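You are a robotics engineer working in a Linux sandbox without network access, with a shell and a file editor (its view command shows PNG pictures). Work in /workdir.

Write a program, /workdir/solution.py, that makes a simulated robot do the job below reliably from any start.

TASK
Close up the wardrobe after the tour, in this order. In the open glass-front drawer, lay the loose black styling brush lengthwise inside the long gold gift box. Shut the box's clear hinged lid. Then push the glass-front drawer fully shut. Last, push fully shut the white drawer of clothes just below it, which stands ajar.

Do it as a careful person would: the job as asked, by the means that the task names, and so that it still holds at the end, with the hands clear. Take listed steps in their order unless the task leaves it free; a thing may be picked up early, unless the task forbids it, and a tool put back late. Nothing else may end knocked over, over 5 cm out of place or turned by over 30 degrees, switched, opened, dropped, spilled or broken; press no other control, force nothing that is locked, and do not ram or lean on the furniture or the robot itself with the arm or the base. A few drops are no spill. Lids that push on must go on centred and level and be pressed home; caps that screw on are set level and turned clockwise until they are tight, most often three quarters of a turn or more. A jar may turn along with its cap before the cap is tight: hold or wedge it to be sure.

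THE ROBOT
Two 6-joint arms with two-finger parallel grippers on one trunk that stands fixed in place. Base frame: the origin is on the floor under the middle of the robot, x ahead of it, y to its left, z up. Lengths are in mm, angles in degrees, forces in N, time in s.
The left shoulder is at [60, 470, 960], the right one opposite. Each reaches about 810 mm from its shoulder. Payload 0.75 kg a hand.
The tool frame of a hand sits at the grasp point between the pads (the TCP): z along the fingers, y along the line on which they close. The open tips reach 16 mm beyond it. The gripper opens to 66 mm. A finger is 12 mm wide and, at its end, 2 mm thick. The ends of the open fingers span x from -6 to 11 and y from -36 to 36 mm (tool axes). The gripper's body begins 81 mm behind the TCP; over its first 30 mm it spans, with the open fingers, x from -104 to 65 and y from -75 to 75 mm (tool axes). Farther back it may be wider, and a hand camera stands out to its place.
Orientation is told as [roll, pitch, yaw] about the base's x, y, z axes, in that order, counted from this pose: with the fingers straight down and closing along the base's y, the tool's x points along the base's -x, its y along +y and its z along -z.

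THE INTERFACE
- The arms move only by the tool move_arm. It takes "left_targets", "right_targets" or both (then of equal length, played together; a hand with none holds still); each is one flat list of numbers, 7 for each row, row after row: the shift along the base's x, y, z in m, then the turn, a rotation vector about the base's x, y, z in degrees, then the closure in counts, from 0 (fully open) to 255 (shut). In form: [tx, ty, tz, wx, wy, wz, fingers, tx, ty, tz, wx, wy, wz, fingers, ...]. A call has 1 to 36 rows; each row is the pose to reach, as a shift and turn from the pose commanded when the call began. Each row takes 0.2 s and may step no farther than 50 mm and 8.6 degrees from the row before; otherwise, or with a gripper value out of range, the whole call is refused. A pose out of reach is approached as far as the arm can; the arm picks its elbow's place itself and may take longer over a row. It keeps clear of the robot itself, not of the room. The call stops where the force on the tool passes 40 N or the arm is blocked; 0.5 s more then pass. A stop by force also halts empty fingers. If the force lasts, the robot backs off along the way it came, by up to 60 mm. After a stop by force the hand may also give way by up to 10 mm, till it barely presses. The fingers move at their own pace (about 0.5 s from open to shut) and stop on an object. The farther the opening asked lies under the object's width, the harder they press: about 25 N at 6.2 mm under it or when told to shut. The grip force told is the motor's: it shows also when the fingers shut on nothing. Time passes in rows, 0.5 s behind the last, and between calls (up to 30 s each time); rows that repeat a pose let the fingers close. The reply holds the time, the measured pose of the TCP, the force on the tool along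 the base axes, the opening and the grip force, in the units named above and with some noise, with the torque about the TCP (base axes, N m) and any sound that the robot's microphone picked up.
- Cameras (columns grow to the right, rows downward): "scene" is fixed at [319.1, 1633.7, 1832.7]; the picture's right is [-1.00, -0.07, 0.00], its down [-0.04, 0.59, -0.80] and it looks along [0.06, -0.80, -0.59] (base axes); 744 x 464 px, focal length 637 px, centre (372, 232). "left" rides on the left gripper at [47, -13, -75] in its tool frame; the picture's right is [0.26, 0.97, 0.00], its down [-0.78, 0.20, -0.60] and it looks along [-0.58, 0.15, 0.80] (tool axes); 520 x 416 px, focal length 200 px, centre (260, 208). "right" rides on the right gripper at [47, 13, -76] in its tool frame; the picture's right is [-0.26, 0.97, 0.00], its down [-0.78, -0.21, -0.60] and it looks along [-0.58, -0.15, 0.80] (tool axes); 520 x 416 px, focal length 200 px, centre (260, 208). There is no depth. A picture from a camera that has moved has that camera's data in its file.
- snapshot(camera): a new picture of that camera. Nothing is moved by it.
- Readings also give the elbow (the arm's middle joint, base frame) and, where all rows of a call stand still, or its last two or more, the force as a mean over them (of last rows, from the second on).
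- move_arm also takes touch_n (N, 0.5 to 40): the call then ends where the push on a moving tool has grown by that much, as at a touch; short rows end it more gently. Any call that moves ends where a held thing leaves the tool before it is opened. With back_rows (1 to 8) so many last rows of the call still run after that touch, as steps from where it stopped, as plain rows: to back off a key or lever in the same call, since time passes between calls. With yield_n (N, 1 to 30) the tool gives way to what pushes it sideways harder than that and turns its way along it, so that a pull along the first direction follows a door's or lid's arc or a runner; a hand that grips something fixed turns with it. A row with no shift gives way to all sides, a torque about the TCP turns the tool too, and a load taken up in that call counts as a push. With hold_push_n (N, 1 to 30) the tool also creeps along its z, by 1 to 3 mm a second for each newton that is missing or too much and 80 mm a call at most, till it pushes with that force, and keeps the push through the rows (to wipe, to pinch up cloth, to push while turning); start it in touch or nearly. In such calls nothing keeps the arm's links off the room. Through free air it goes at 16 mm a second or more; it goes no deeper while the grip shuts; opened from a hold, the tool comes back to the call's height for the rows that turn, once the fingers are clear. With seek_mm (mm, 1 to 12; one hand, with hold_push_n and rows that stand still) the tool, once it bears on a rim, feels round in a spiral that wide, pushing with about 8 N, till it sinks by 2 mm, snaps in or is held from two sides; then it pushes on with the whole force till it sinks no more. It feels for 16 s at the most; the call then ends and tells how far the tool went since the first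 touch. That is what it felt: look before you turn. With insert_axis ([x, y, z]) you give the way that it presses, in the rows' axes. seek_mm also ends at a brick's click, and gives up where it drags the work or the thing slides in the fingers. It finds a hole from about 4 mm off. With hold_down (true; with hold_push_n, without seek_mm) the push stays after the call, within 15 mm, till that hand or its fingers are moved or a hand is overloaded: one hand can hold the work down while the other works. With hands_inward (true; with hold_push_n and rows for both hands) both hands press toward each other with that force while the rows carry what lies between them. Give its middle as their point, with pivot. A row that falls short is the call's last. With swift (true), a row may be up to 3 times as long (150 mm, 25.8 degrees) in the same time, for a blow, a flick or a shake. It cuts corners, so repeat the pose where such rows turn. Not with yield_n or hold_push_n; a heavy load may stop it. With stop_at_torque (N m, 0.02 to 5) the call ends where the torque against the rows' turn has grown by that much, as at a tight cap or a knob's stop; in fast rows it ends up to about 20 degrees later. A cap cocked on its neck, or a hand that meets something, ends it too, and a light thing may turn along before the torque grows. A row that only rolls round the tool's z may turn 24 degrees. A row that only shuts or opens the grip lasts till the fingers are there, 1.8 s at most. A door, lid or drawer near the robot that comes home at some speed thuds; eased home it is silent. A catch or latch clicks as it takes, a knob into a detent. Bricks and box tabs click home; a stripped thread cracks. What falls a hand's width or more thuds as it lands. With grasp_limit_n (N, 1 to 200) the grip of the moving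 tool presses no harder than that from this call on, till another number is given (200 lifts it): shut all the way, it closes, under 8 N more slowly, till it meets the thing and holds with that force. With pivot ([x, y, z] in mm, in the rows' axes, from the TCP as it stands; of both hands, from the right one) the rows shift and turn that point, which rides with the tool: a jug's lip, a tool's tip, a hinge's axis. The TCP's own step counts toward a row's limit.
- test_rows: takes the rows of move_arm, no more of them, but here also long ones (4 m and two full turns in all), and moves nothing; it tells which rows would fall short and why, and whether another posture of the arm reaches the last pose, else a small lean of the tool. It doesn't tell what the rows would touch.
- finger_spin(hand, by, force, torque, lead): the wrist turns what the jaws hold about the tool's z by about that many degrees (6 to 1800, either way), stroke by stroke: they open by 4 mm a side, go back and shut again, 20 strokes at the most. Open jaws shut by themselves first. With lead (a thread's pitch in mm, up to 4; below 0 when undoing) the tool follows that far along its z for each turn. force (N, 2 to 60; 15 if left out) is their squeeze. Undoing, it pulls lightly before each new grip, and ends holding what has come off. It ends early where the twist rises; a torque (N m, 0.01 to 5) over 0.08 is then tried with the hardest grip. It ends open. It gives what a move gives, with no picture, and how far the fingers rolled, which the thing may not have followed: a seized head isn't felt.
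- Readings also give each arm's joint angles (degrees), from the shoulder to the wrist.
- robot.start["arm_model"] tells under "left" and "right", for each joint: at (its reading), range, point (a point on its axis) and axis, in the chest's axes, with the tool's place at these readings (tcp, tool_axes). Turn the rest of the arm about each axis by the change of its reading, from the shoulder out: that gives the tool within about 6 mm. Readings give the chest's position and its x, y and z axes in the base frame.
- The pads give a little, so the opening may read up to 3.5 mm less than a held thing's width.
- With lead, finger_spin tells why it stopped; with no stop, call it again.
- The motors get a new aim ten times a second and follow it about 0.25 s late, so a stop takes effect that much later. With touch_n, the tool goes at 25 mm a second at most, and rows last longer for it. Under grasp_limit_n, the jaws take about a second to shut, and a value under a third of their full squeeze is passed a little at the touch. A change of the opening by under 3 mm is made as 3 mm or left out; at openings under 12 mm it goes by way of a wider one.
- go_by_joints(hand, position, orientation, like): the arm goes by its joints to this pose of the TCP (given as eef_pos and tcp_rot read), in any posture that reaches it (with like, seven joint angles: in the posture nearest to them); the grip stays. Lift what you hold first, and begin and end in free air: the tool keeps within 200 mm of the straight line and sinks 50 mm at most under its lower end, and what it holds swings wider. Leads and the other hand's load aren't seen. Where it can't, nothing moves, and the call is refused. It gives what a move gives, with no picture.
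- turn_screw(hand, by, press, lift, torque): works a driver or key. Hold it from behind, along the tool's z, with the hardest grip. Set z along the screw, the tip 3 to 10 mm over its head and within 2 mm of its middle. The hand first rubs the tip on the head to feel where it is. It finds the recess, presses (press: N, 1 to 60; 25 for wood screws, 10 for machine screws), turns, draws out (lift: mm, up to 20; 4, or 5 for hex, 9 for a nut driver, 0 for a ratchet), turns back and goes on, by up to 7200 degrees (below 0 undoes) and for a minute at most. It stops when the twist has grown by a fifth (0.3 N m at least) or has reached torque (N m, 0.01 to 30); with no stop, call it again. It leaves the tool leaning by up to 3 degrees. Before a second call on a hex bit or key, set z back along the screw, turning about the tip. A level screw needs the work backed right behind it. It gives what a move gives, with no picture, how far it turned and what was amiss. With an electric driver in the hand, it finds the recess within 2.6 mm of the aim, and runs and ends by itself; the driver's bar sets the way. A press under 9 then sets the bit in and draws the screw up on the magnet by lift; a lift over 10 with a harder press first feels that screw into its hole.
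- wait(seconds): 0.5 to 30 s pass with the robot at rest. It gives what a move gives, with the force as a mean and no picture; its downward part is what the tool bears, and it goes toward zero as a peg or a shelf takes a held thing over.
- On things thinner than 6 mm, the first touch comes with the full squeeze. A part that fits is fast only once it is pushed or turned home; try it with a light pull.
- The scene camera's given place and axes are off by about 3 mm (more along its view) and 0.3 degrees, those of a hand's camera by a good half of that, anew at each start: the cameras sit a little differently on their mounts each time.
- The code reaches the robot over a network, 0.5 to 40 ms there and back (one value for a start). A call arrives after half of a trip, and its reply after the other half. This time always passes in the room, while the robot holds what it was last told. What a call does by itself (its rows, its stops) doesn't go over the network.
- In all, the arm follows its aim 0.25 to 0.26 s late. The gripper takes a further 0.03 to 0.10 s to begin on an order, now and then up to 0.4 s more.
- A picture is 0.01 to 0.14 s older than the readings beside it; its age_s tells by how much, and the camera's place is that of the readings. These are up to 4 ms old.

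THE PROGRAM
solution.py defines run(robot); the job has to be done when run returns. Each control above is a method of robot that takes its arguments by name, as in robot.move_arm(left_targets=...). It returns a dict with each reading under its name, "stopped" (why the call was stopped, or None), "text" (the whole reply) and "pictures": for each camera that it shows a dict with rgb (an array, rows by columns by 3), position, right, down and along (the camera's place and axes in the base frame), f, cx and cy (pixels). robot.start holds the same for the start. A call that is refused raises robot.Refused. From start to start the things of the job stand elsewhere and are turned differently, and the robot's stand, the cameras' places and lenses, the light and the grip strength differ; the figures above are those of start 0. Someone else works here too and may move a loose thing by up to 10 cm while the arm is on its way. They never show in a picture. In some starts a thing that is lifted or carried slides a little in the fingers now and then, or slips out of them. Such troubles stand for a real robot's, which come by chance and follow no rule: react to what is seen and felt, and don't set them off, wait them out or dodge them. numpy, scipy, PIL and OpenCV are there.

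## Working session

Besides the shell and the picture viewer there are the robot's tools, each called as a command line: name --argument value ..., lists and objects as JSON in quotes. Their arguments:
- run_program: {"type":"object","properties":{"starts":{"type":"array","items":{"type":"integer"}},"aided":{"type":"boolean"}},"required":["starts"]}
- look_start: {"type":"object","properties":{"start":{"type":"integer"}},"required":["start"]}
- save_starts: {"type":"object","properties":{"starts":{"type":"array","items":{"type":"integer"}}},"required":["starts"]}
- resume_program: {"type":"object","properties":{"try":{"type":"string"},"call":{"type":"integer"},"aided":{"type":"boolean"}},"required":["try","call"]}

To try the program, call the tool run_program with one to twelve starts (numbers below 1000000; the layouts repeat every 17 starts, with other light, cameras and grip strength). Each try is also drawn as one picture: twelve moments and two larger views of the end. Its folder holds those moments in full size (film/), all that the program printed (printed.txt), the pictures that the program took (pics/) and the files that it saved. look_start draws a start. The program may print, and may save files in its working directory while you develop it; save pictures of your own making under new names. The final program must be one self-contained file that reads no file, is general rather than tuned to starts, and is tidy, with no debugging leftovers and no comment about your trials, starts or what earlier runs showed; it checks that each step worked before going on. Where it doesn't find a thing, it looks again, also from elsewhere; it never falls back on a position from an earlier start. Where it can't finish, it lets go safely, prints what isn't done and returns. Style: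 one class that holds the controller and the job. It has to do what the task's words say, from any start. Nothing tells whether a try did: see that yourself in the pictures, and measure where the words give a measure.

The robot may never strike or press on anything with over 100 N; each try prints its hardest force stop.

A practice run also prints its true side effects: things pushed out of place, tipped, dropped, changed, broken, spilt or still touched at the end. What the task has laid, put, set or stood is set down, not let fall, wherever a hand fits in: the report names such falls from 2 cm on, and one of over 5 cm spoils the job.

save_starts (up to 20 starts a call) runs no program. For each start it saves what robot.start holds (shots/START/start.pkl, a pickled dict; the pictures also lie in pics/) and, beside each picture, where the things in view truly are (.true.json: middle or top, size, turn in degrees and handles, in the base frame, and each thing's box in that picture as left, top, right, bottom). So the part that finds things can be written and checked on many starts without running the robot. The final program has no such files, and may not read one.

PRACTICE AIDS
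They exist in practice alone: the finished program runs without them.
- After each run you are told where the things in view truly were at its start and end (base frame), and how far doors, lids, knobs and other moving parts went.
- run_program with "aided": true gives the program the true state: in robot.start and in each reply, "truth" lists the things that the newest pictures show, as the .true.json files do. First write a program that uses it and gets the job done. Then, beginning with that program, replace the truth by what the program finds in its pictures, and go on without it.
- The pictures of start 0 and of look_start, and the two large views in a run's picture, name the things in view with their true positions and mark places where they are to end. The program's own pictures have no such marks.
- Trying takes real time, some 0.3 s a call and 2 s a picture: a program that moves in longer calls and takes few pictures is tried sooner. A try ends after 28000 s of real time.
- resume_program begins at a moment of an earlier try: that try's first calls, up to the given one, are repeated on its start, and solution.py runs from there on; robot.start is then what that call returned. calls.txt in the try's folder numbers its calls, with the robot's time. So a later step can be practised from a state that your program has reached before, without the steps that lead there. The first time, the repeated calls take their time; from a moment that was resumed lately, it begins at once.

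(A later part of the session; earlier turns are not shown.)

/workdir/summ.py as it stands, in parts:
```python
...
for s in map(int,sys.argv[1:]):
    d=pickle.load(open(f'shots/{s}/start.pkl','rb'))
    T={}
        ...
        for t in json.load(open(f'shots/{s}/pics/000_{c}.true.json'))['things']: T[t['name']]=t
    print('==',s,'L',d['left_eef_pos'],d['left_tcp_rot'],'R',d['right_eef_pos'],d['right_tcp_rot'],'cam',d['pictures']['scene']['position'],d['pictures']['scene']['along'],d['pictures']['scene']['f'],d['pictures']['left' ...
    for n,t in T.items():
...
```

```bash
cd /workdir; mkdir -p view; cat > mont.py <<'E'
import pickle,sys,numpy as np,cv2
def mont(ims,cols):
    h=max(i.shape[0] for i in ims);w=max(i.shape[1] for i in ims)
    rows=(len(ims)+cols-1)//cols
    M=np.zeros((rows*h,cols*w,3),np.uint8)
    for k,i in enumerate(ims):
        r,c=divmod(k,cols);M[r*h:r*h+i.shape[0],c*w:c*w+i.shape[1]]=i
    return M
if __name__=='__main__':
    for cam in ['scene','left','right']:
        for g,ss in enumerate([range(0,6),range(6,12),range(12,17)]):
            ims=[]
            for s in ss:
                d=pickle.load(open(f'shots/{s}/start.pkl','rb'))
                im=d['pictures'][cam]['rgb'][:,:,::-1].copy()
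                cv2.putText(im,str(s),(5,20),0,0.7,(0,255,255),2)
                ims.append(im)
            cv2.imwrite(f'view/{cam}{g}.png',mont(ims,2 if cam=='scene' else 3))
E
python3 mont.py
```

```text
(no output)
```

View /workdir/view/scene0.png

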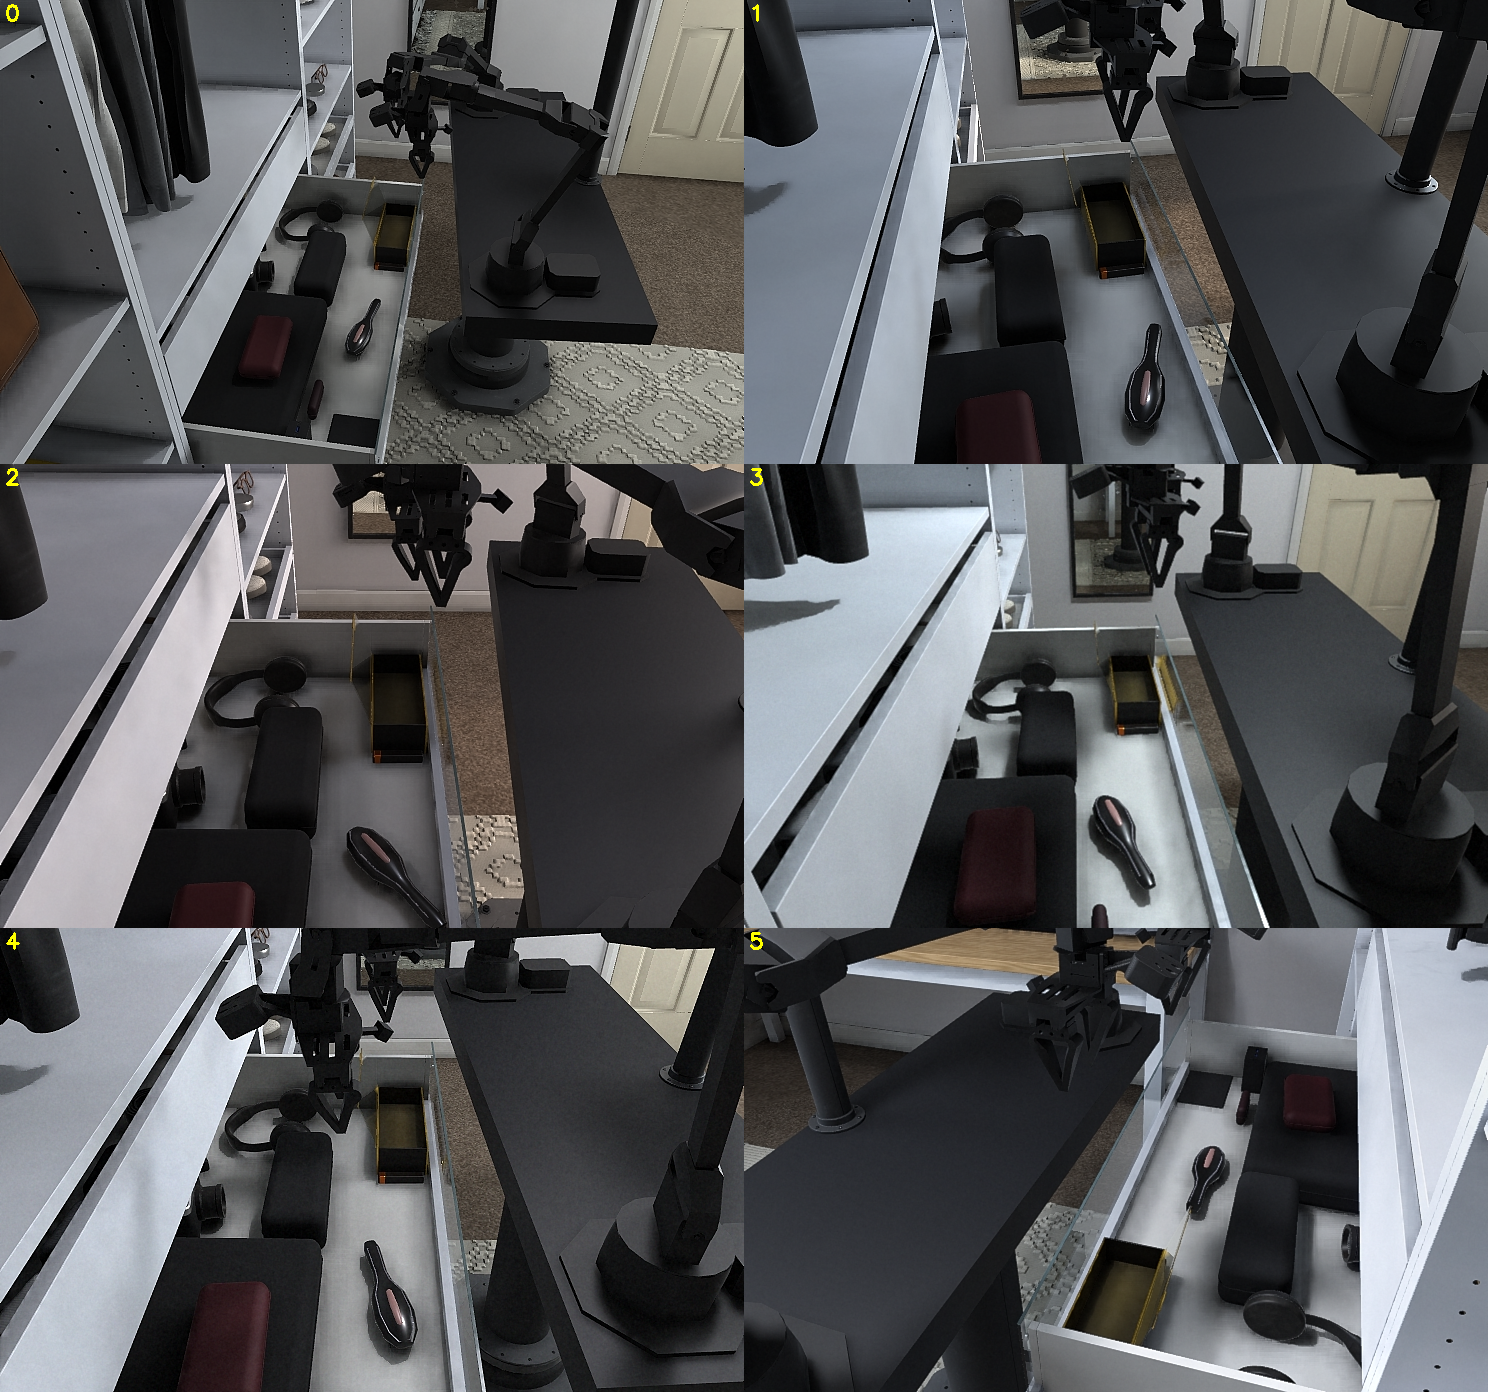

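View /workdir/view/scene1.png

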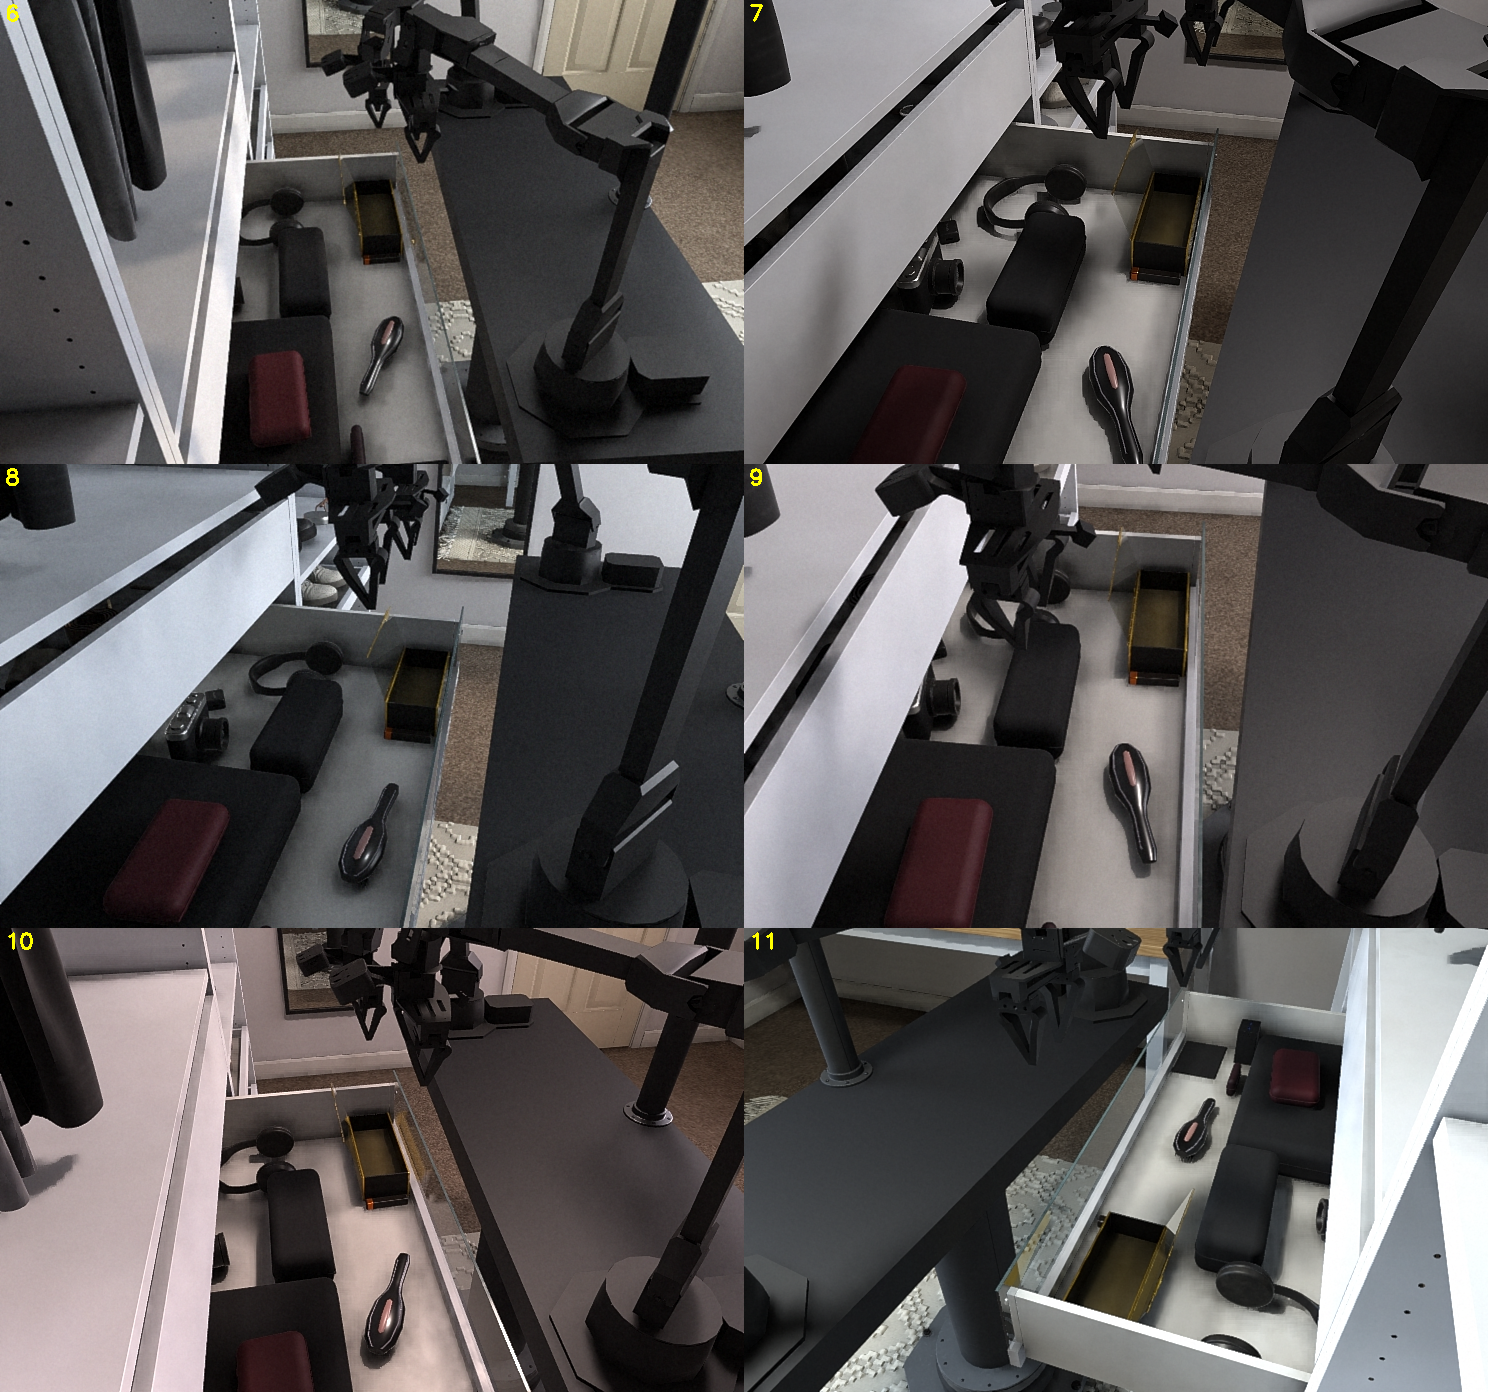

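View /workdir/view/scene2.png

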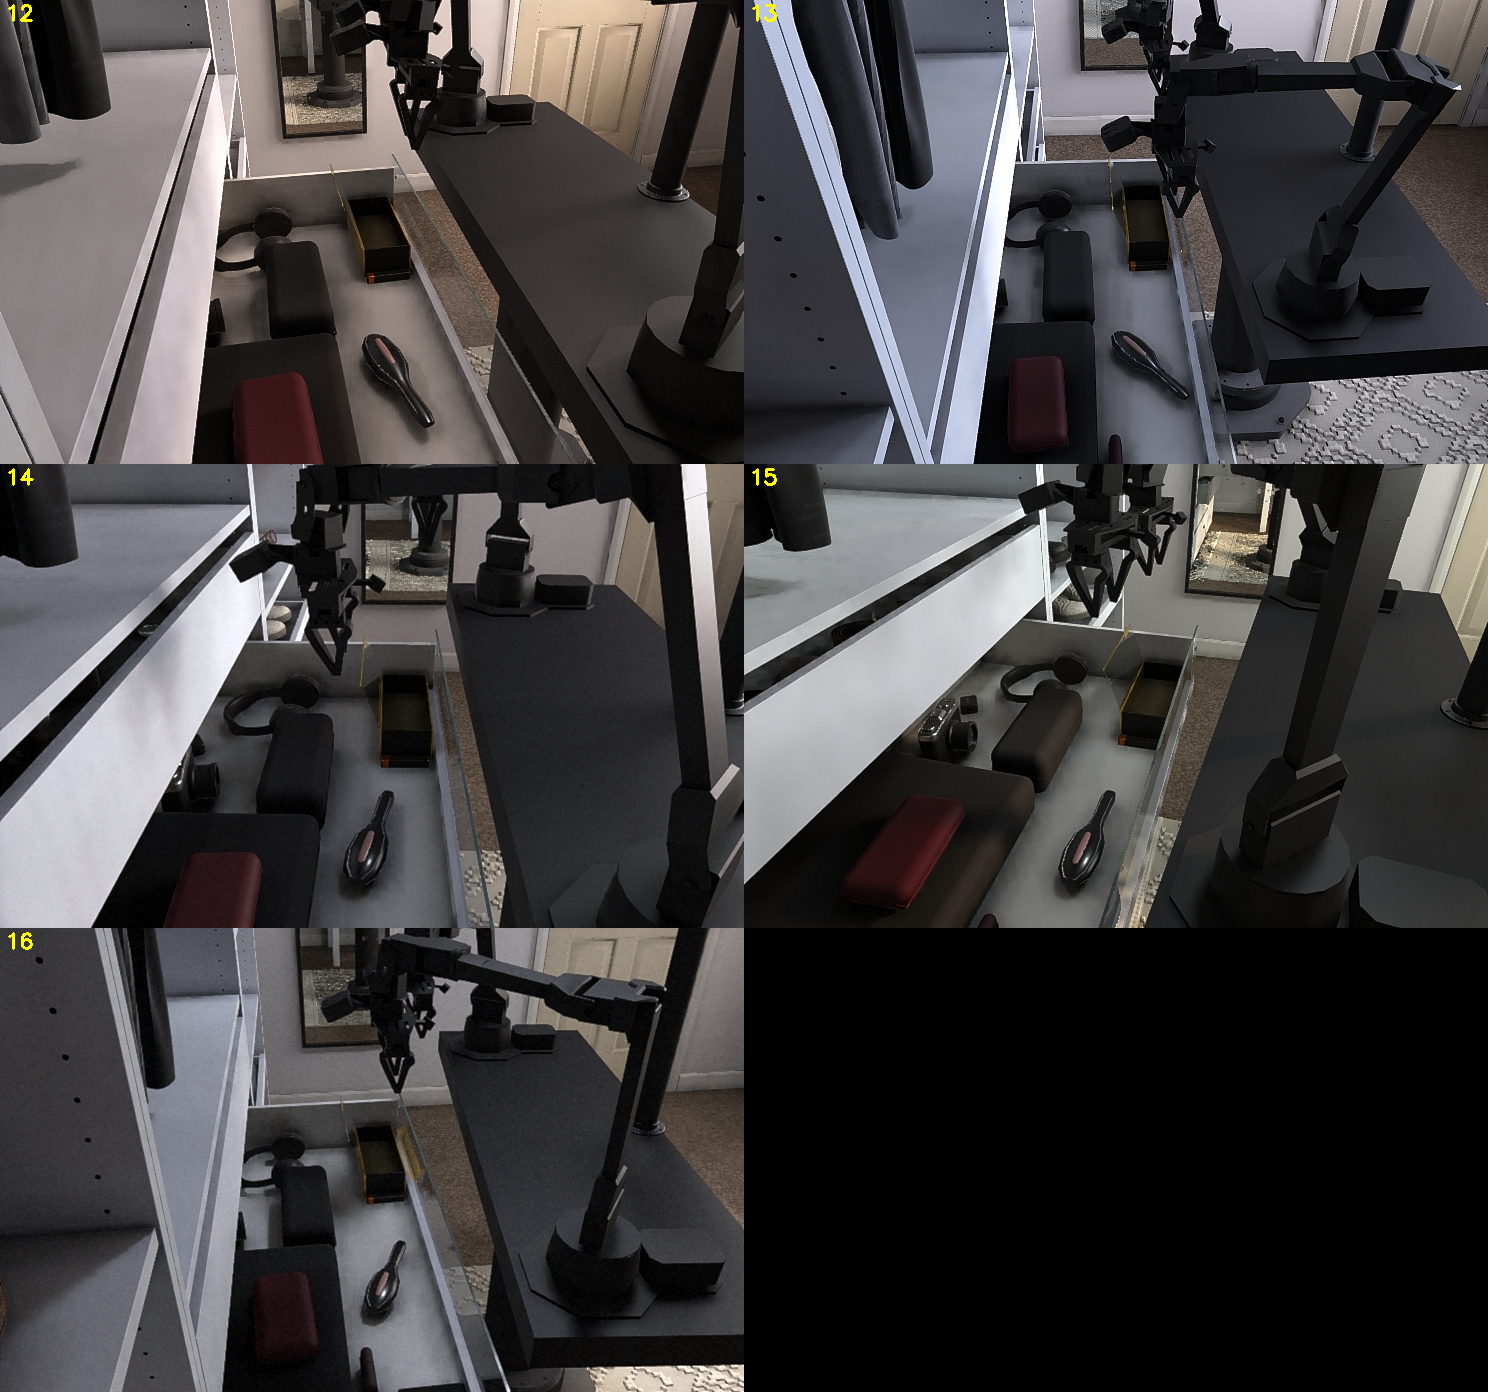

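View /workdir/view/left0.png

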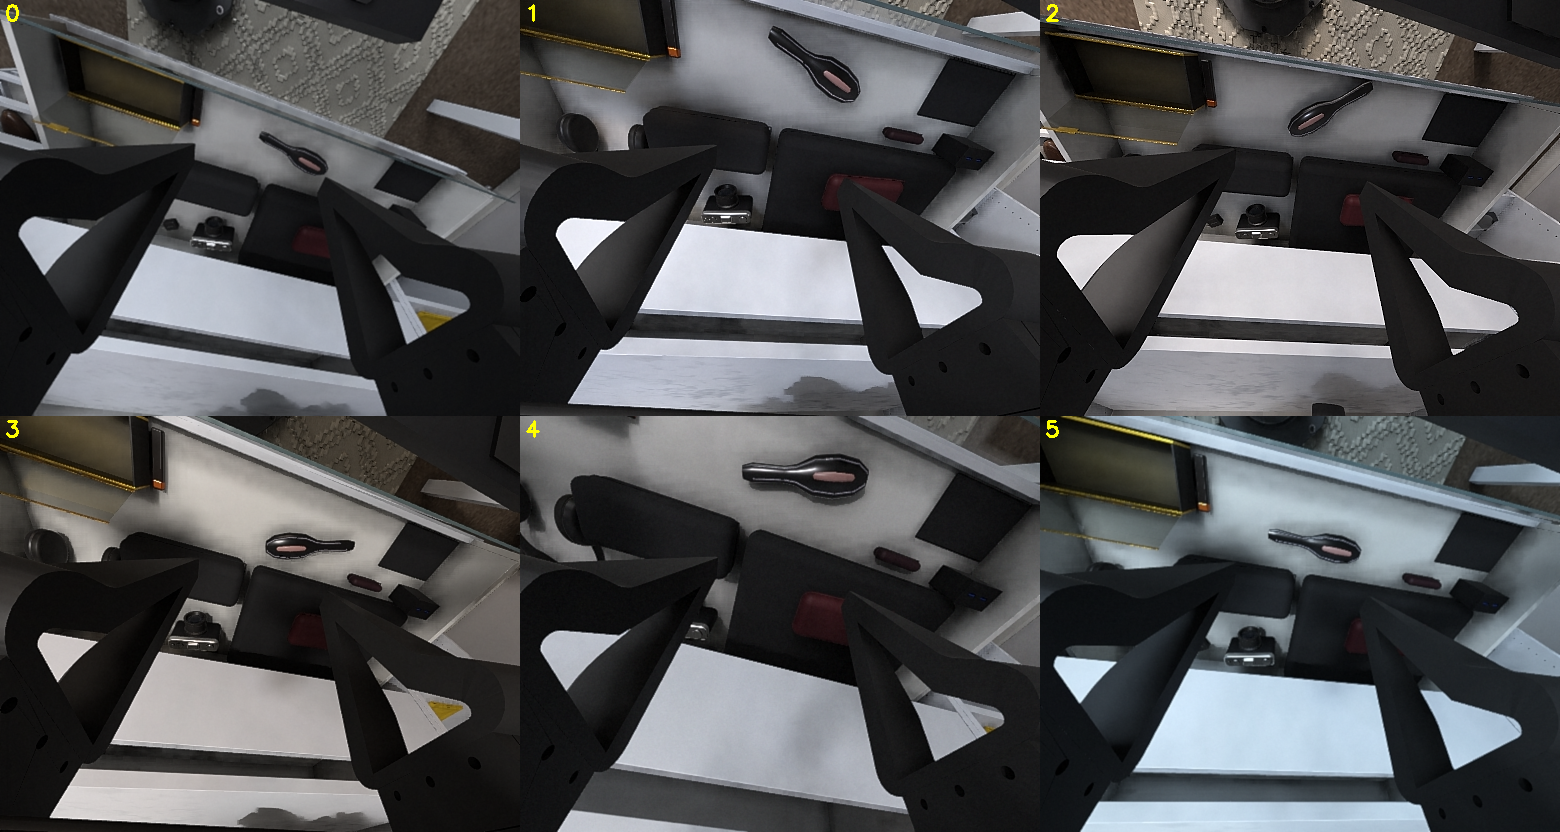

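```bash
cd /workdir; cat > zoom.py <<'E'
import sys,cv2,numpy as np
def zoom(path,x0,y0,x1,y1,k,gamma=0.6):
    im=cv2.imread(path)[y0:y1,x0:x1]
    im=(255*(im/255.)**gamma).astype(np.uint8)
    return cv2.resize(im,None,fx=k,fy=k,interpolation=cv2.INTER_CUBIC)
if __name__=='__main__':
    a=sys.argv
    cv2.imwrite('view/z.png',zoom(a[1],*map(int,a[2:6]),float(a[6]),float(a[7]) if len(a)>7 else 0.6))
E
python3 -c "
from zoom import *;from mont import mont
cv2.imwrite('view/z.png',mont([zoom('shots/4/pics/000_scene.png',200,0,500,280,2.5),zoom('shots/11/pics/000_scene.png',230,184,530,464,2.5),zoom('shots/14/pics/000_scene.png',200,40,500,320,2.5),zoom('shots/4/pics/000_right.png',220,0,520,280,2.5)],2))"; python3 -c "import mujoco" ; pip list 2>/dev/null | head -50
```

```text
(no output)
```

View /workdir/view/z.png

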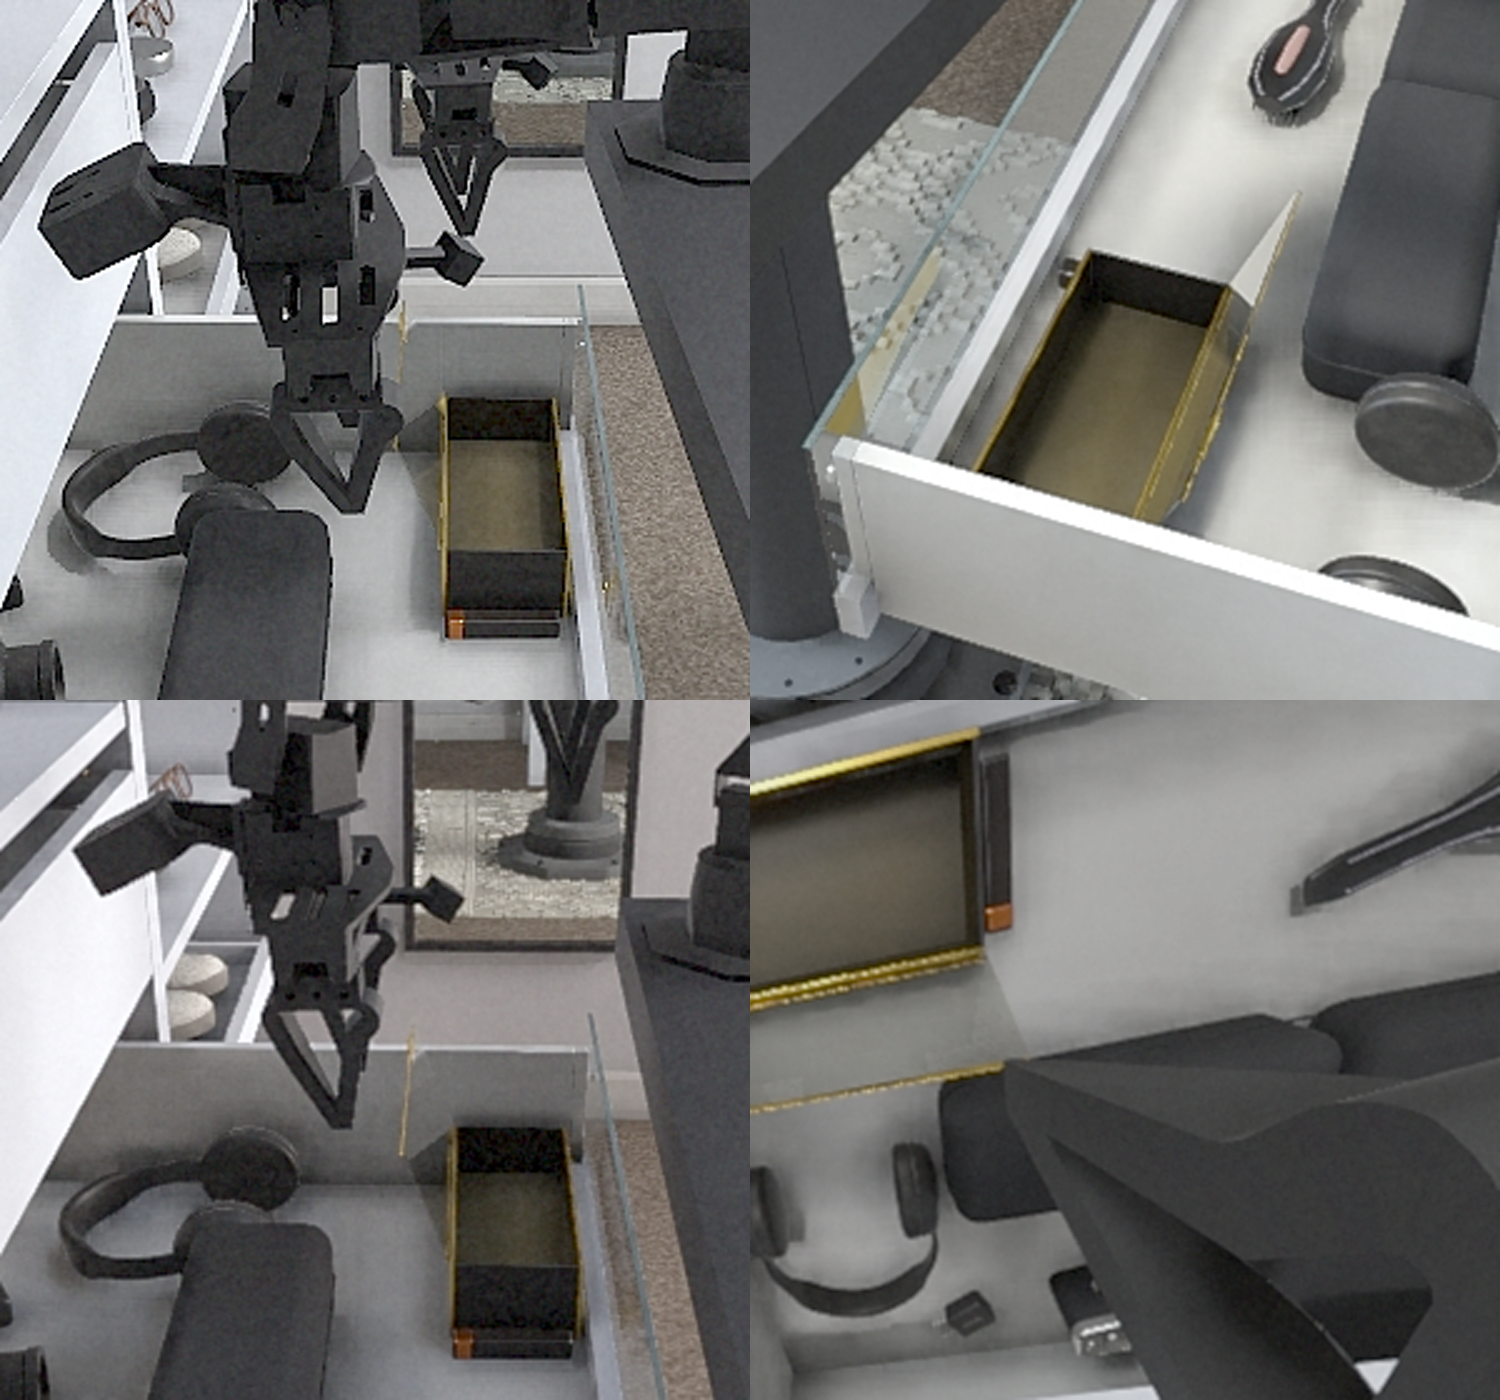

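```bash
cd /workdir; cat > lib0.py <<'E'
import numpy as np, pickle, json
from scipy.spatial.transform import Rotation as Rot
R0=np.diag([-1.,1,-1])
def rpy2R(r): return Rot.from_euler('xyz',r,degrees=True).as_matrix()@R0
def R2rpy(R): return Rot.from_matrix(R@R0).as_euler('xyz',degrees=True)
def rv(v): return Rot.from_rotvec(np.asarray(v,float),degrees=True).as_matrix()
def Rz(a): return rv([0,0,a])
def Rx(a): return rv([a,0,0])
def Ry(a): return rv([0,a,0])
class X:
    def __init__(s,robot):
        s.r=robot; s.last=robot.start; s.g={'left':0,'right':0}; s.n=0; s.T={}
        s.upd(robot.start)
    def upd(s,rep):
        if 'left_eef_pos' in rep: s.last=rep
        tr=rep.get('truth')
        if tr:
            if isinstance(tr,dict): tr=tr.get('things',[])
            for t in tr: s.T[t['name']]=t
    def pose(s,h): return np.array(s.last[h+'_eef_pos']),rpy2R(s.last[h+'_tcp_rot'])
    def log(s,tag,h,rep):
        print(tag,h,'t',rep.get('time'),'pos',rep[h+'_eef_pos'],'rot',rep[h+'_tcp_rot'],'F',rep[h+'_contact_force'],'w',rep[h+'_width'],rep[h+'_gripper_force'],'q',rep[h+'_joint angles'],'STOP' if rep['stopped'] else '',rep['stopped'] or '', [l for l in rep['text'].split('\n') if 'sound' in l.lower()] or '')
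    def move(s,h,p=None,R=None,g=None,step=40,rstep=7.5,hold=0,tag='',**kw):
        p0,Ra=s.pose(h)
        d=np.zeros(3) if p is None else np.array(p)-p0
        w=np.zeros(3) if R is None else Rot.from_matrix(R@Ra.T).as_rotvec(degrees=True)
        return s.rel(h,d,w,g,step,rstep,hold,tag,**kw)
    def rel(s,h,d,w=(0,0,0),g=None,step=40,rstep=7.5,hold=0,tag='',**kw):
        d=np.array(d,float);w=np.array(w,float)
        if g is not None: s.g[h]=g
        n=int(max(1,np.ceil(np.linalg.norm(d)/step),np.ceil(np.linalg.norm(w)/rstep)))
        rows=[]
        for i in list(range(1,n+1))+[n]*hold: rows+=[*(d*i/n/1000),*(w*i/n),s.g[h]]
        rep=s.r.move_arm(**{h+'_targets':[float(x) for x in rows]},**kw); s.upd(rep); s.log(tag or 'mv',h,rep); return rep
    def goto(s,h,p,R,g=None,**kw):
        s.move(h,p,R,g,**kw); return s.move(h,p,R,g,tag='fix')
    def snap(s,cam,name):
        rep=s.r.snapshot(camera=cam); s.upd(rep)
        pickle.dump({'pic':dict(rep['pictures'][cam]),'read':{k:v for k,v in s.last.items() if k not in('pictures','truth')},'truth':rep.get('truth'),'T':s.T},open(name+'_'+cam+'.pkl','wb'))
        return rep['pictures'][cam]
    def frame(s):
        t=s.T['glass-front drawer']; o=np.array(t['handles'][0]); c=np.array(t['centre'])
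        a=np.degrees(np.arctan2(*(c-o)[1::-1])); o[2]=0
        return o,a
E
cat > exp1.py <<'E'
def run(robot):
    x=X(robot)
    print(type(robot.start.get('truth')), list(x.T))
    o,a=x.frame(); print(o,a)
    D=lambda u,v,z: o+Rz(a)@np.array([u,v,z],float)
    rep=x.rel('right',[0,-200,0])
    print(rep['text']); print(rep.keys(), list(rep['pictures'].keys()))
    b=np.array(x.T['styling brush']['centre'])
    x.goto('left',[b[0]+30,b[1],960],Rz(a+90)@R0)
    rep=robot.snapshot(camera='left'); print(rep['text'],rep.keys())
    x.snap('left','a');x.snap('scene','a')
    x.goto('left',[b[0]+30,b[1],860],Rz(a+90)@R0,g=170)
    x.snap('left','b');x.snap('scene','b')
    c=np.array(x.T['gift box']['centre'])
    x.goto('left',[b[0]+30,b[1]-100,920],Rz(a)@Rx(-30)@Rz(90)@R0)
    x.goto('left',[c[0],c[1],920],Rz(a)@Rx(-30)@Rz(90)@R0,g=0)
    x.snap('left','c');x.snap('scene','c')
    x.goto('left',[c[0]+10,c[1],860],Rz(a)@Rx(-30)@Rz(90)@R0,g=170)
    x.snap('left','d');x.snap('scene','d')
    x.goto('left',[b[0]+30,b[1]-100,950],Rz(a)@Rx(-30)@Rz(90)@R0)
    x.goto('left',[b[0]+30,b[1]-100,950],Rz(a)@R0)
    x.snap('scene','e')
    x.goto('left',[b[0]+30,b[1]-100,950],Rz(a-90)@R0)
    x.snap('scene','f');x.snap('left','f')
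    x.goto('right',[c[0],c[1]-120,950],Rz(a+90)@R0)
    x.snap('right','g');x.snap('scene','g')
E
cat lib0.py exp1.py > solution.py
```

```text
(no output)
```

run_program --starts '[1]' --aided true

```text
start 1: the program ran to its end; ended at 29 s after 33 calls; force stops 0; side effects: none; picture: runs/002_start1/film.png
truly, at the start (base frame, mm): styling brush middle [316.0, 295.0, 705.0], turned -104.0 degrees; gift box middle [340.0, -89.0, 717.0], turned -85.0 degrees; gift box lid middle [403.0, -84.0, 794.0], turned to 110.0 degrees (shut 0.0, open 130.0); glass-front drawer middle [529.0, 263.0, 709.0], slid to 360.0 (shut 0.0, open 420.0); rolled socks middle [677.0, 327.0, 905.0], turned -84.0 degrees; mascara tube middle [331.0, 39.0, 694.0], turned -84.0 degrees; battery case middle [499.0, 125.0, 728.0], turned -84.0 degrees; rolled belt middle [703.0, 148.0, 899.0], turned -85.0 degrees; rolled socks middle [667.0, 437.0, 905.0], turned -91.0 degrees; microphone case middle [513.0, 473.0, 781.0], turned -81.0 degrees; headphones middle [602.0, -76.0, 722.0], turned -85.0 degrees
truly, at the end (base frame, mm): styling brush middle [316.0, 295.0, 705.0], turned -104.0 degrees; gift box middle [340.0, -89.0, 717.0], turned -85.0 degrees; gift box lid middle [403.0, -84.0, 794.0], turned to 110.0 degrees (shut 0.0, open 130.0); glass-front drawer middle [529.0, 263.0, 709.0], slid to 360.0 (shut 0.0, open 420.0); sweater drawer middle [760.0, 284.0, 523.0], slid to 90.0 (shut 0.0, open 420.0); battery case middle [499.0, 125.0, 728.0], turned -84.0 degrees; mascara tube middle [331.0, 39.0, 694.0], turned -84.0 degrees; headphones middle [602.0, -76.0, 722.0], turned -85.0 degrees; rolled belt middle [703.0, 148.0, 899.0],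 turned -85.0 degrees; rolled socks middle [677.0, 327.0, 905.0], turned -84.0 degrees; microphone case middle [513.0, 473.0, 781.0], turned -81.0 degrees; camera middle [660.0, 175.0, 730.0], turned -75.0 degrees; rolled socks middle [667.0, 437.0, 905.0], turned -91.0 degrees; memory card case middle [382.0, 531.0, 708.0], turned -85.0 degrees; ring light case middle [582.0, 484.0, 723.0], turned -85.0 degrees
truly, parts that move: gift box lid turns from 0 (shut) to 130 (open) degrees: 110 at the start, 110 to 110 on the way, 110 at the end; glass-front drawer slides from 0 (shut) to 420 (open) mm: 360 at the start, 360 to 360 on the way, 360 at the end; sweater drawer slides from 0 (shut) to 420 (open) mm: 90 at the start, 90 to 90 on the way, 90 at the end
71.9, 127.0]   
fix left t 5.4 pos [346.0, 295.6, 959.2] rot [-0.1, -0.3, 95.6] F [12.2, -9.5, 2.0] w 65.9 0.0 q [31.5, -1.2, 0.0, 111.1, -0.3, 70.1, 127.1]   
taken dict_keys(['stopped', 'text', 'taken', 'truth', 'pictures'])
mv left t 6.7 pos [344.9, 297.2, 870.1] rot [-1.4, 1.3, 94.9] F [1.4, -2.2, 6.2] w 21.8 0.0 q [31.1, 5.7, 0.0, 121.9, 0.4, 50.5, 125.7]   
fix left t 7.5 pos [343.3, 297.3, 855.7] rot [0.3, -0.1, 95.4] F [-11.1, 8.2, -0.1] w 21.8 0.1 q [31.2, 8.4, 0.0, 121.5, 0.3, 50.4, 126.5]   
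mv left t 9.1 pos [344.4, 198.5, 905.9] rot [1.9, 28.0, 96.2] F [1.0, 0.7, -7.4] w 21.8 0.1 q [32.3, 5.1, 0.0, 119.7, 34.2, 43.7, 105.3]   
fix left t 9.8 pos [346.6, 191.8, 919.3] rot [0.1, 30.2, 94.9] F [1.9, 1.2, -8.0] w 21.8 0.0 q [32.5, 3.7, 0.0, 119.3, 35.7, 43.5, 103.9]   
mv left t 12.1 pos [346.4, -89.4, 928.9] rot [-1.8, 31.1, 94.4] F [-11.9, 21.6, -2.0] w 65.5 0.0 q [59.2, 39.5, 0.0, 60.7, 14.9, 51.5, 147.7]   
fix left t 12.8 pos [340.8, -90.2, 921.2] rot [-0.6, 30.0, 94.6] F [-9.6, 18.2, -1.6] w 65.5 0.1 q [59.6, 40.4, 0.0, 60.3, 15.3, 52.6, 147.9]   
mv left t 13.8 pos [345.4, -91.3, 865.8] rot [-0.1, 30.3, 94.7] F [2.5, -3.9, 6.0] w 22.2 0.1 q [59.0, 44.5, 0.0, 63.8, 18.2, 45.5, 143.9]   
fix left t 14.6 pos [349.8, -88.5, 858.1] rot [0.4, 30.0, 95.3] F [-1.7, 0.9, 5.3] w 22.2 0.1 q [58.4, 45.3, 0.0, 63.8, 18.7, 45.3, 143.3]   
mv left t 16.8 pos [348.6, 191.3, 942.7] rot [1.0, 29.5, 95.5] F [11.6, -9.1, -1.6] w 22.2 0.0 q [32.6, 2.1, 0.0, 116.0, 32.3, 48.3, 108.9]   
fix left t 17.6 pos [346.2, 195.6, 950.6] rot [0.0, 29.9, 95.0] F [12.4, -9.7, -2.4] w 22.2 0.1 q [32.2, 0.2, 0.0, 116.8, 32.0, 48.5, 108.7]   
mv left t 20.7 pos [343.5, 200.0, 956.6] rot [-0.9, 1.8, 5.1] F [-10.8, 10.2, -4.2] w 22.2 0.1 q [42.6, 9.3, 0.0, 98.1, 2.1, 73.2, 47.1]   
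fix left t 21.6 pos [345.0, 196.3, 950.7] rot [0.3, 0.3, 4.5] F [-6.7, 8.3, -0.2] w 22.2 0.3 q [43.8, 10.2, 0.0, 98.1, 0.1, 72.2, 48.3]   
mv left t 24.5 pos [346.5, 192.3, 950.0] rot [-1.0, 0.0, -84.4] F [-11.1, 9.5, -3.6] w 22.2 0.0 q [43.7, 11.1, 0.0, 97.0, 0.8, 72.6, -41.1]   
fix left t 25.3 pos [348.1, 192.8, 948.0] rot [-0.5, -0.1, -85.4] F [5.8, -6.5, 4.5] w 22.2 0.1 q [43.7, 11.1, 0.0, 97.4, 0.4, 71.8, -41.9]   
mv right t 28.5 pos [334.3, -211.2, 958.7] rot [1.5, -0.9, 94.7] F [-1.2, -0.1, 4.4] w 65.9 0.0 q [42.5, 6.7, 0.0, 101.3, 1.6, 72.6, -52.8]   
fix right t 29.2 pos [341.1, -210.2, 950.3] rot [0.1, -0.6, 95.2] F [2.2, 1.8, 5.9] w 65.9 0.1 q [42.5, 7.7, 0.0, 101.7, 0.5, 70.5, -53.0]
```

```bash
cd /workdir; ls runs/002_start1 runs/002_start1/pics | head -60; head -40 runs/002_start1/printed.txt | cut -c1-250; head -5 runs/002_start1/calls.txt | cut -c1-200; python3 -c "import mujoco; print(mujoco.__version__)"
```

```text
runs/002_start1:
a_left.pkl
a_scene.pkl
b_left.pkl
b_scene.pkl
c_left.pkl
c_scene.pkl
calls.txt
d_left.pkl
d_scene.pkl
e_scene.pkl
f_left.pkl
f_scene.pkl
film
film.png
g_right.pkl
g_scene.pkl
pics
printed.txt
solution.py

runs/002_start1/pics:
000_left.json
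000_left.png
000_right.json
000_right.png
000_scene.json
000_scene.png
005_left.json
005_left.png
006_left.json
006_left.png
007_scene.json
007_scene.png
010_left.json
010_left.png
011_scene.json
011_scene.png
017_left.json
017_left.png
018_scene.json
018_scene.png
021_left.json
021_left.png
022_scene.json
022_scene.png
028_scene.json
028_scene.png
031_scene.json
031_scene.png
032_left.json
032_left.png
035_right.json
035_right.png
036_scene.json
036_scene.png
<class 'list'> ['styling brush', 'gift box', 'gift box lid', 'glass-front drawer', 'rolled socks', 'mascara tube', 'battery case', 'rolled belt', 'microphone case', 'headphones']
[246. 238.   0.] 5.048359677947852
mv right t 1.6 pos [290.4, -232.9, 1072.6] rot [-0.8, 0.9, 0.2] F [9.8, 10.7, 7.5] w 65.9 0.1 q [45.7, -4.7, 0.0, 93.1, 0.1, 92.8, 45.5]   
time: 1.6
left_eef_pos: [351.7, 227.7, 1078.1]
left_tcp_rot: [0.5, 0.4, 0.0]
left_contact_force: [-1.5, 2.9, -2.4]
left_torque: [-0.11, 0.01, -0.06]
left_width: 65.9
left_gripper_force: 0.1
left_joint angles: [39.8, 4.4, 0.0, 81.1, -0.1, 95.1, 39.7]
left_elbow: [122.9, 417.0, 1255.2]
right_eef_pos: [290.4, -232.9, 1072.6]
right_tcp_rot: [-0.8, 0.9, 0.2]
right_contact_force: [9.8, 10.7, 7.5]
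right_torque: [-0.29, 0.12, -0.04]
right_width: 65.9
right_gripper_force: 0.1
right_joint angles: [45.7, -4.7, 0.0, 93.1, 0.1, 92.8, 45.5]
right_elbow: [84.1, -445.0, 1264.0]
right joints allow a turn about the tool's z of: [130.0, -220.0]
chest position: [-0.1, 0.0, 960.0]
chest axes: [[1.0, 0.0, 0.0], [0.0, 1.0, 0.0], [0.0, 0.0, 1.0]]
dict_keys(['stopped', 'text', 'time', 'left_eef_pos', 'left_tcp_rot', 'left_contact_force', 'left_torque', 'left_width', 'left_gripper_force', 'left_joint angles', 'left_elbow', 'right_eef_pos', 'right_tcp_rot', 'right_contact_force', 'right_torque',
mv left t 4.7 pos [345.4, 294.1, 957.8] rot [0.9, -2.0, 94.4] F [12.4, -9.7, 2.6] w 65.9 0.1 q [32.2, 0.1, 0.0, 109.9, -1.1, 71.9, 127.0]   
fix left t 5.4 pos [346.0, 295.6, 959.2] rot [-0.1, -0.3, 95.6] F [12.2, -9.5, 2.0] w 65.9 0.0 q [31.5, -1.2, 0.0, 111.1, -0.3, 70.1, 127.1]   
taken dict_keys(['stopped', 'text', 'taken', 'truth', 'pictures'])
mv left t 6.7 pos [344.9, 297.2, 870.1] rot [-1.4, 1.3, 94.9] F [1.4, -2.2, 6.2] w 21.8 0.0 q [31.1, 5.7, 0.0, 121.9, 0.4, 50.5, 125.7]   
fix left t 7.5 pos [343.3, 297.3, 855.7] rot [0.3, -0.1, 95.4] F [-11.1, 8.2, -0.1] w 21.8 0.1 q [31.2, 8.4, 0.0, 121.5, 0.3, 50.4, 126.5]   
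mv left t 9.1 pos [344.4, 198.5, 905.9] rot [1.9, 28.0, 96.2] F [1.0, 0.7, -7.4] w 21.8 0.1 q [32.3, 5.1, 0.0, 119.7, 34.2, 43.7, 105.3]   
fix left t 9.8 pos [346.6, 191.8, 919.3] rot [0.1, 30.2, 94.9] F [1.9, 1.2, -8.0] w 21.8 0.0 q [32.5, 3.7, 0.0, 119.3, 35.7, 43.5, 103.9]   
mv left t 12.1 pos [346.4, -89.4, 928.9] rot [-1.8, 31.1, 94.4] F [-11.9, 21.6, -2.0] w 65.5 0.0 q [59.2, 39.5, 0.0, 60.7, 14.9, 51.5, 147.7]   
fix left t 12.8 pos [340.8, -90.2, 921.2] rot [-0.6, 30.0, 94.6] F [-9.6, 18.2, -1.6] w 65.5 0.1 q [59.6, 40.4, 0.0, 60.3, 15.3, 52.6, 147.9]   
mv left t 13.8 pos [345.4, -91.3, 865.8] rot [-0.1, 30.3, 94.7] F [2.5, -3.9, 6.0] w 22.2 0.1 q [59.0, 44.5, 0.0, 63.8, 18.2, 45.5, 143.9]   
fix left t 14.6 pos [349.8, -88.5, 858.1] rot [0.4, 30.0, 95.3] F [-1.7, 0.9, 5.3] w 22.2 0.1 q [58.4, 45.3, 0.0, 63.8, 18.7, 45.3, 143.3]   
mv left t 16.8 pos [348.6, 191.3, 942.7] rot [1.0, 29.5, 95.5] F [11.6, -9.1, -1.6] w 22.2 0.0 q [32.6, 2.1, 0.0, 116.0, 32.3, 48.3, 108.9]   
fix left t 17.6 pos [346.2, 195.6, 950.6] rot [0.0, 29.9, 95.0] F [12.4, -9.7, -2.4] w 22.2 0.1 q [32.2, 0.2, 0.0, 116.8, 32.0, 48.5, 108.7]   
mv left t 20.7 pos [343.5, 200.0, 956.6] rot [-0.9, 1.8, 5.1] F [-10.8, 10.2, -4.2] w 22.2 0.1 q [42.6, 9.3, 0.0, 98.1, 2.1, 73.2, 47.1]   
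fix left t 21.6 pos [345.0, 196.3, 950.7] rot [0.3, 0.3, 4.5] F [-6.7, 8.3, -0.2] w 22.2 0.3 q [43.8, 10.2, 0.0, 98.1, 0.1, 72.2, 48.3]   
mv left t 24.5 pos [346.5, 192.3, 950.0] rot [-1.0, 0.0, -84.4] F [-11.1, 9.5, -3.6] w 22.2 0.0 q [43.7, 11.1, 0.0, 97.0, 0.8, 72.6, -41.1]   
1 1.6 s move_arm
2 4.7 s move_arm
3 5.4 s move_arm
4 5.5 s snapshot
5 5.5 s snapshot
3.10.0
```

```bash
cd /workdir; cat > vw.py <<'E'
import pickle,numpy as np,cv2
from mont import mont
from lib0 import *
def L(p): return pickle.load(open(p,'rb'))
def img(pic,gamma=0.7):
    return (255*(pic['rgb'][:,:,::-1]/255.)**gamma).astype(np.uint8).copy()
def proj(pic,P):
    d=np.atleast_2d(P)-pic['position']; z=d@pic['along']
    return np.c_[pic['cx']+pic['f']*(d@pic['right'])/z,pic['cy']+pic['f']*(d@pic['down'])/z]
def up(im,k): return cv2.resize(im,None,fx=k,fy=k,interpolation=cv2.INTER_CUBIC)
def line(im,pic,A,B,k=1,col=(0,255,0),off=(0,0)):
    P=np.linspace(np.array(A,float),np.array(B,float),30); P=P[(P-pic['position'])@pic['along']>5]
    if len(P)<2: return
    q=(proj(pic,P)-off)*k-0.5
    cv2.polylines(im,[np.round(np.clip(q,-1e5,1e5)*16).astype(np.int32)],False,col,1,cv2.LINE_AA,4)
def box(im,pic,c,size,yaw,k=1,col=(0,255,0),off=(0,0)):
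    R=Rz(yaw) if np.isscalar(yaw) else yaw
    C=[np.array(c)+R@(np.array([i,j,l])*np.array(size)/2) for i in(-1,1) for j in(-1,1) for l in(-1,1)]
    for a in range(8):
        for b in (1,2,4):
            if not a&b: line(im,pic,C[a],C[a|b],k,col,off)
E
python3 -c "
from vw import *
ims=[]
for n in ['a_left','b_left','c_left','d_left','f_left','g_right']:
    d=L(f'runs/002_start1/{n}.pkl');p=d['pic'];im=up(img(p),1.3)
    for t in ['gift box','styling brush']:
        t=d['T'][t];box(im,p,t['centre'],t['size'],t['yaw'],1.3)
    ims.append(im)
cv2.imwrite('view/z.png',mont(ims,3))
ims=[]
for n in 'abcdef':
    d=L(f'runs/002_start1/{n}_scene.pkl');p=d['pic'];ims.append(up(img(p,0.55)[:400,230:560],1.6))
cv2.imwrite('view/z2.png',mont(ims,3))
"
```

```text
(no output)
```

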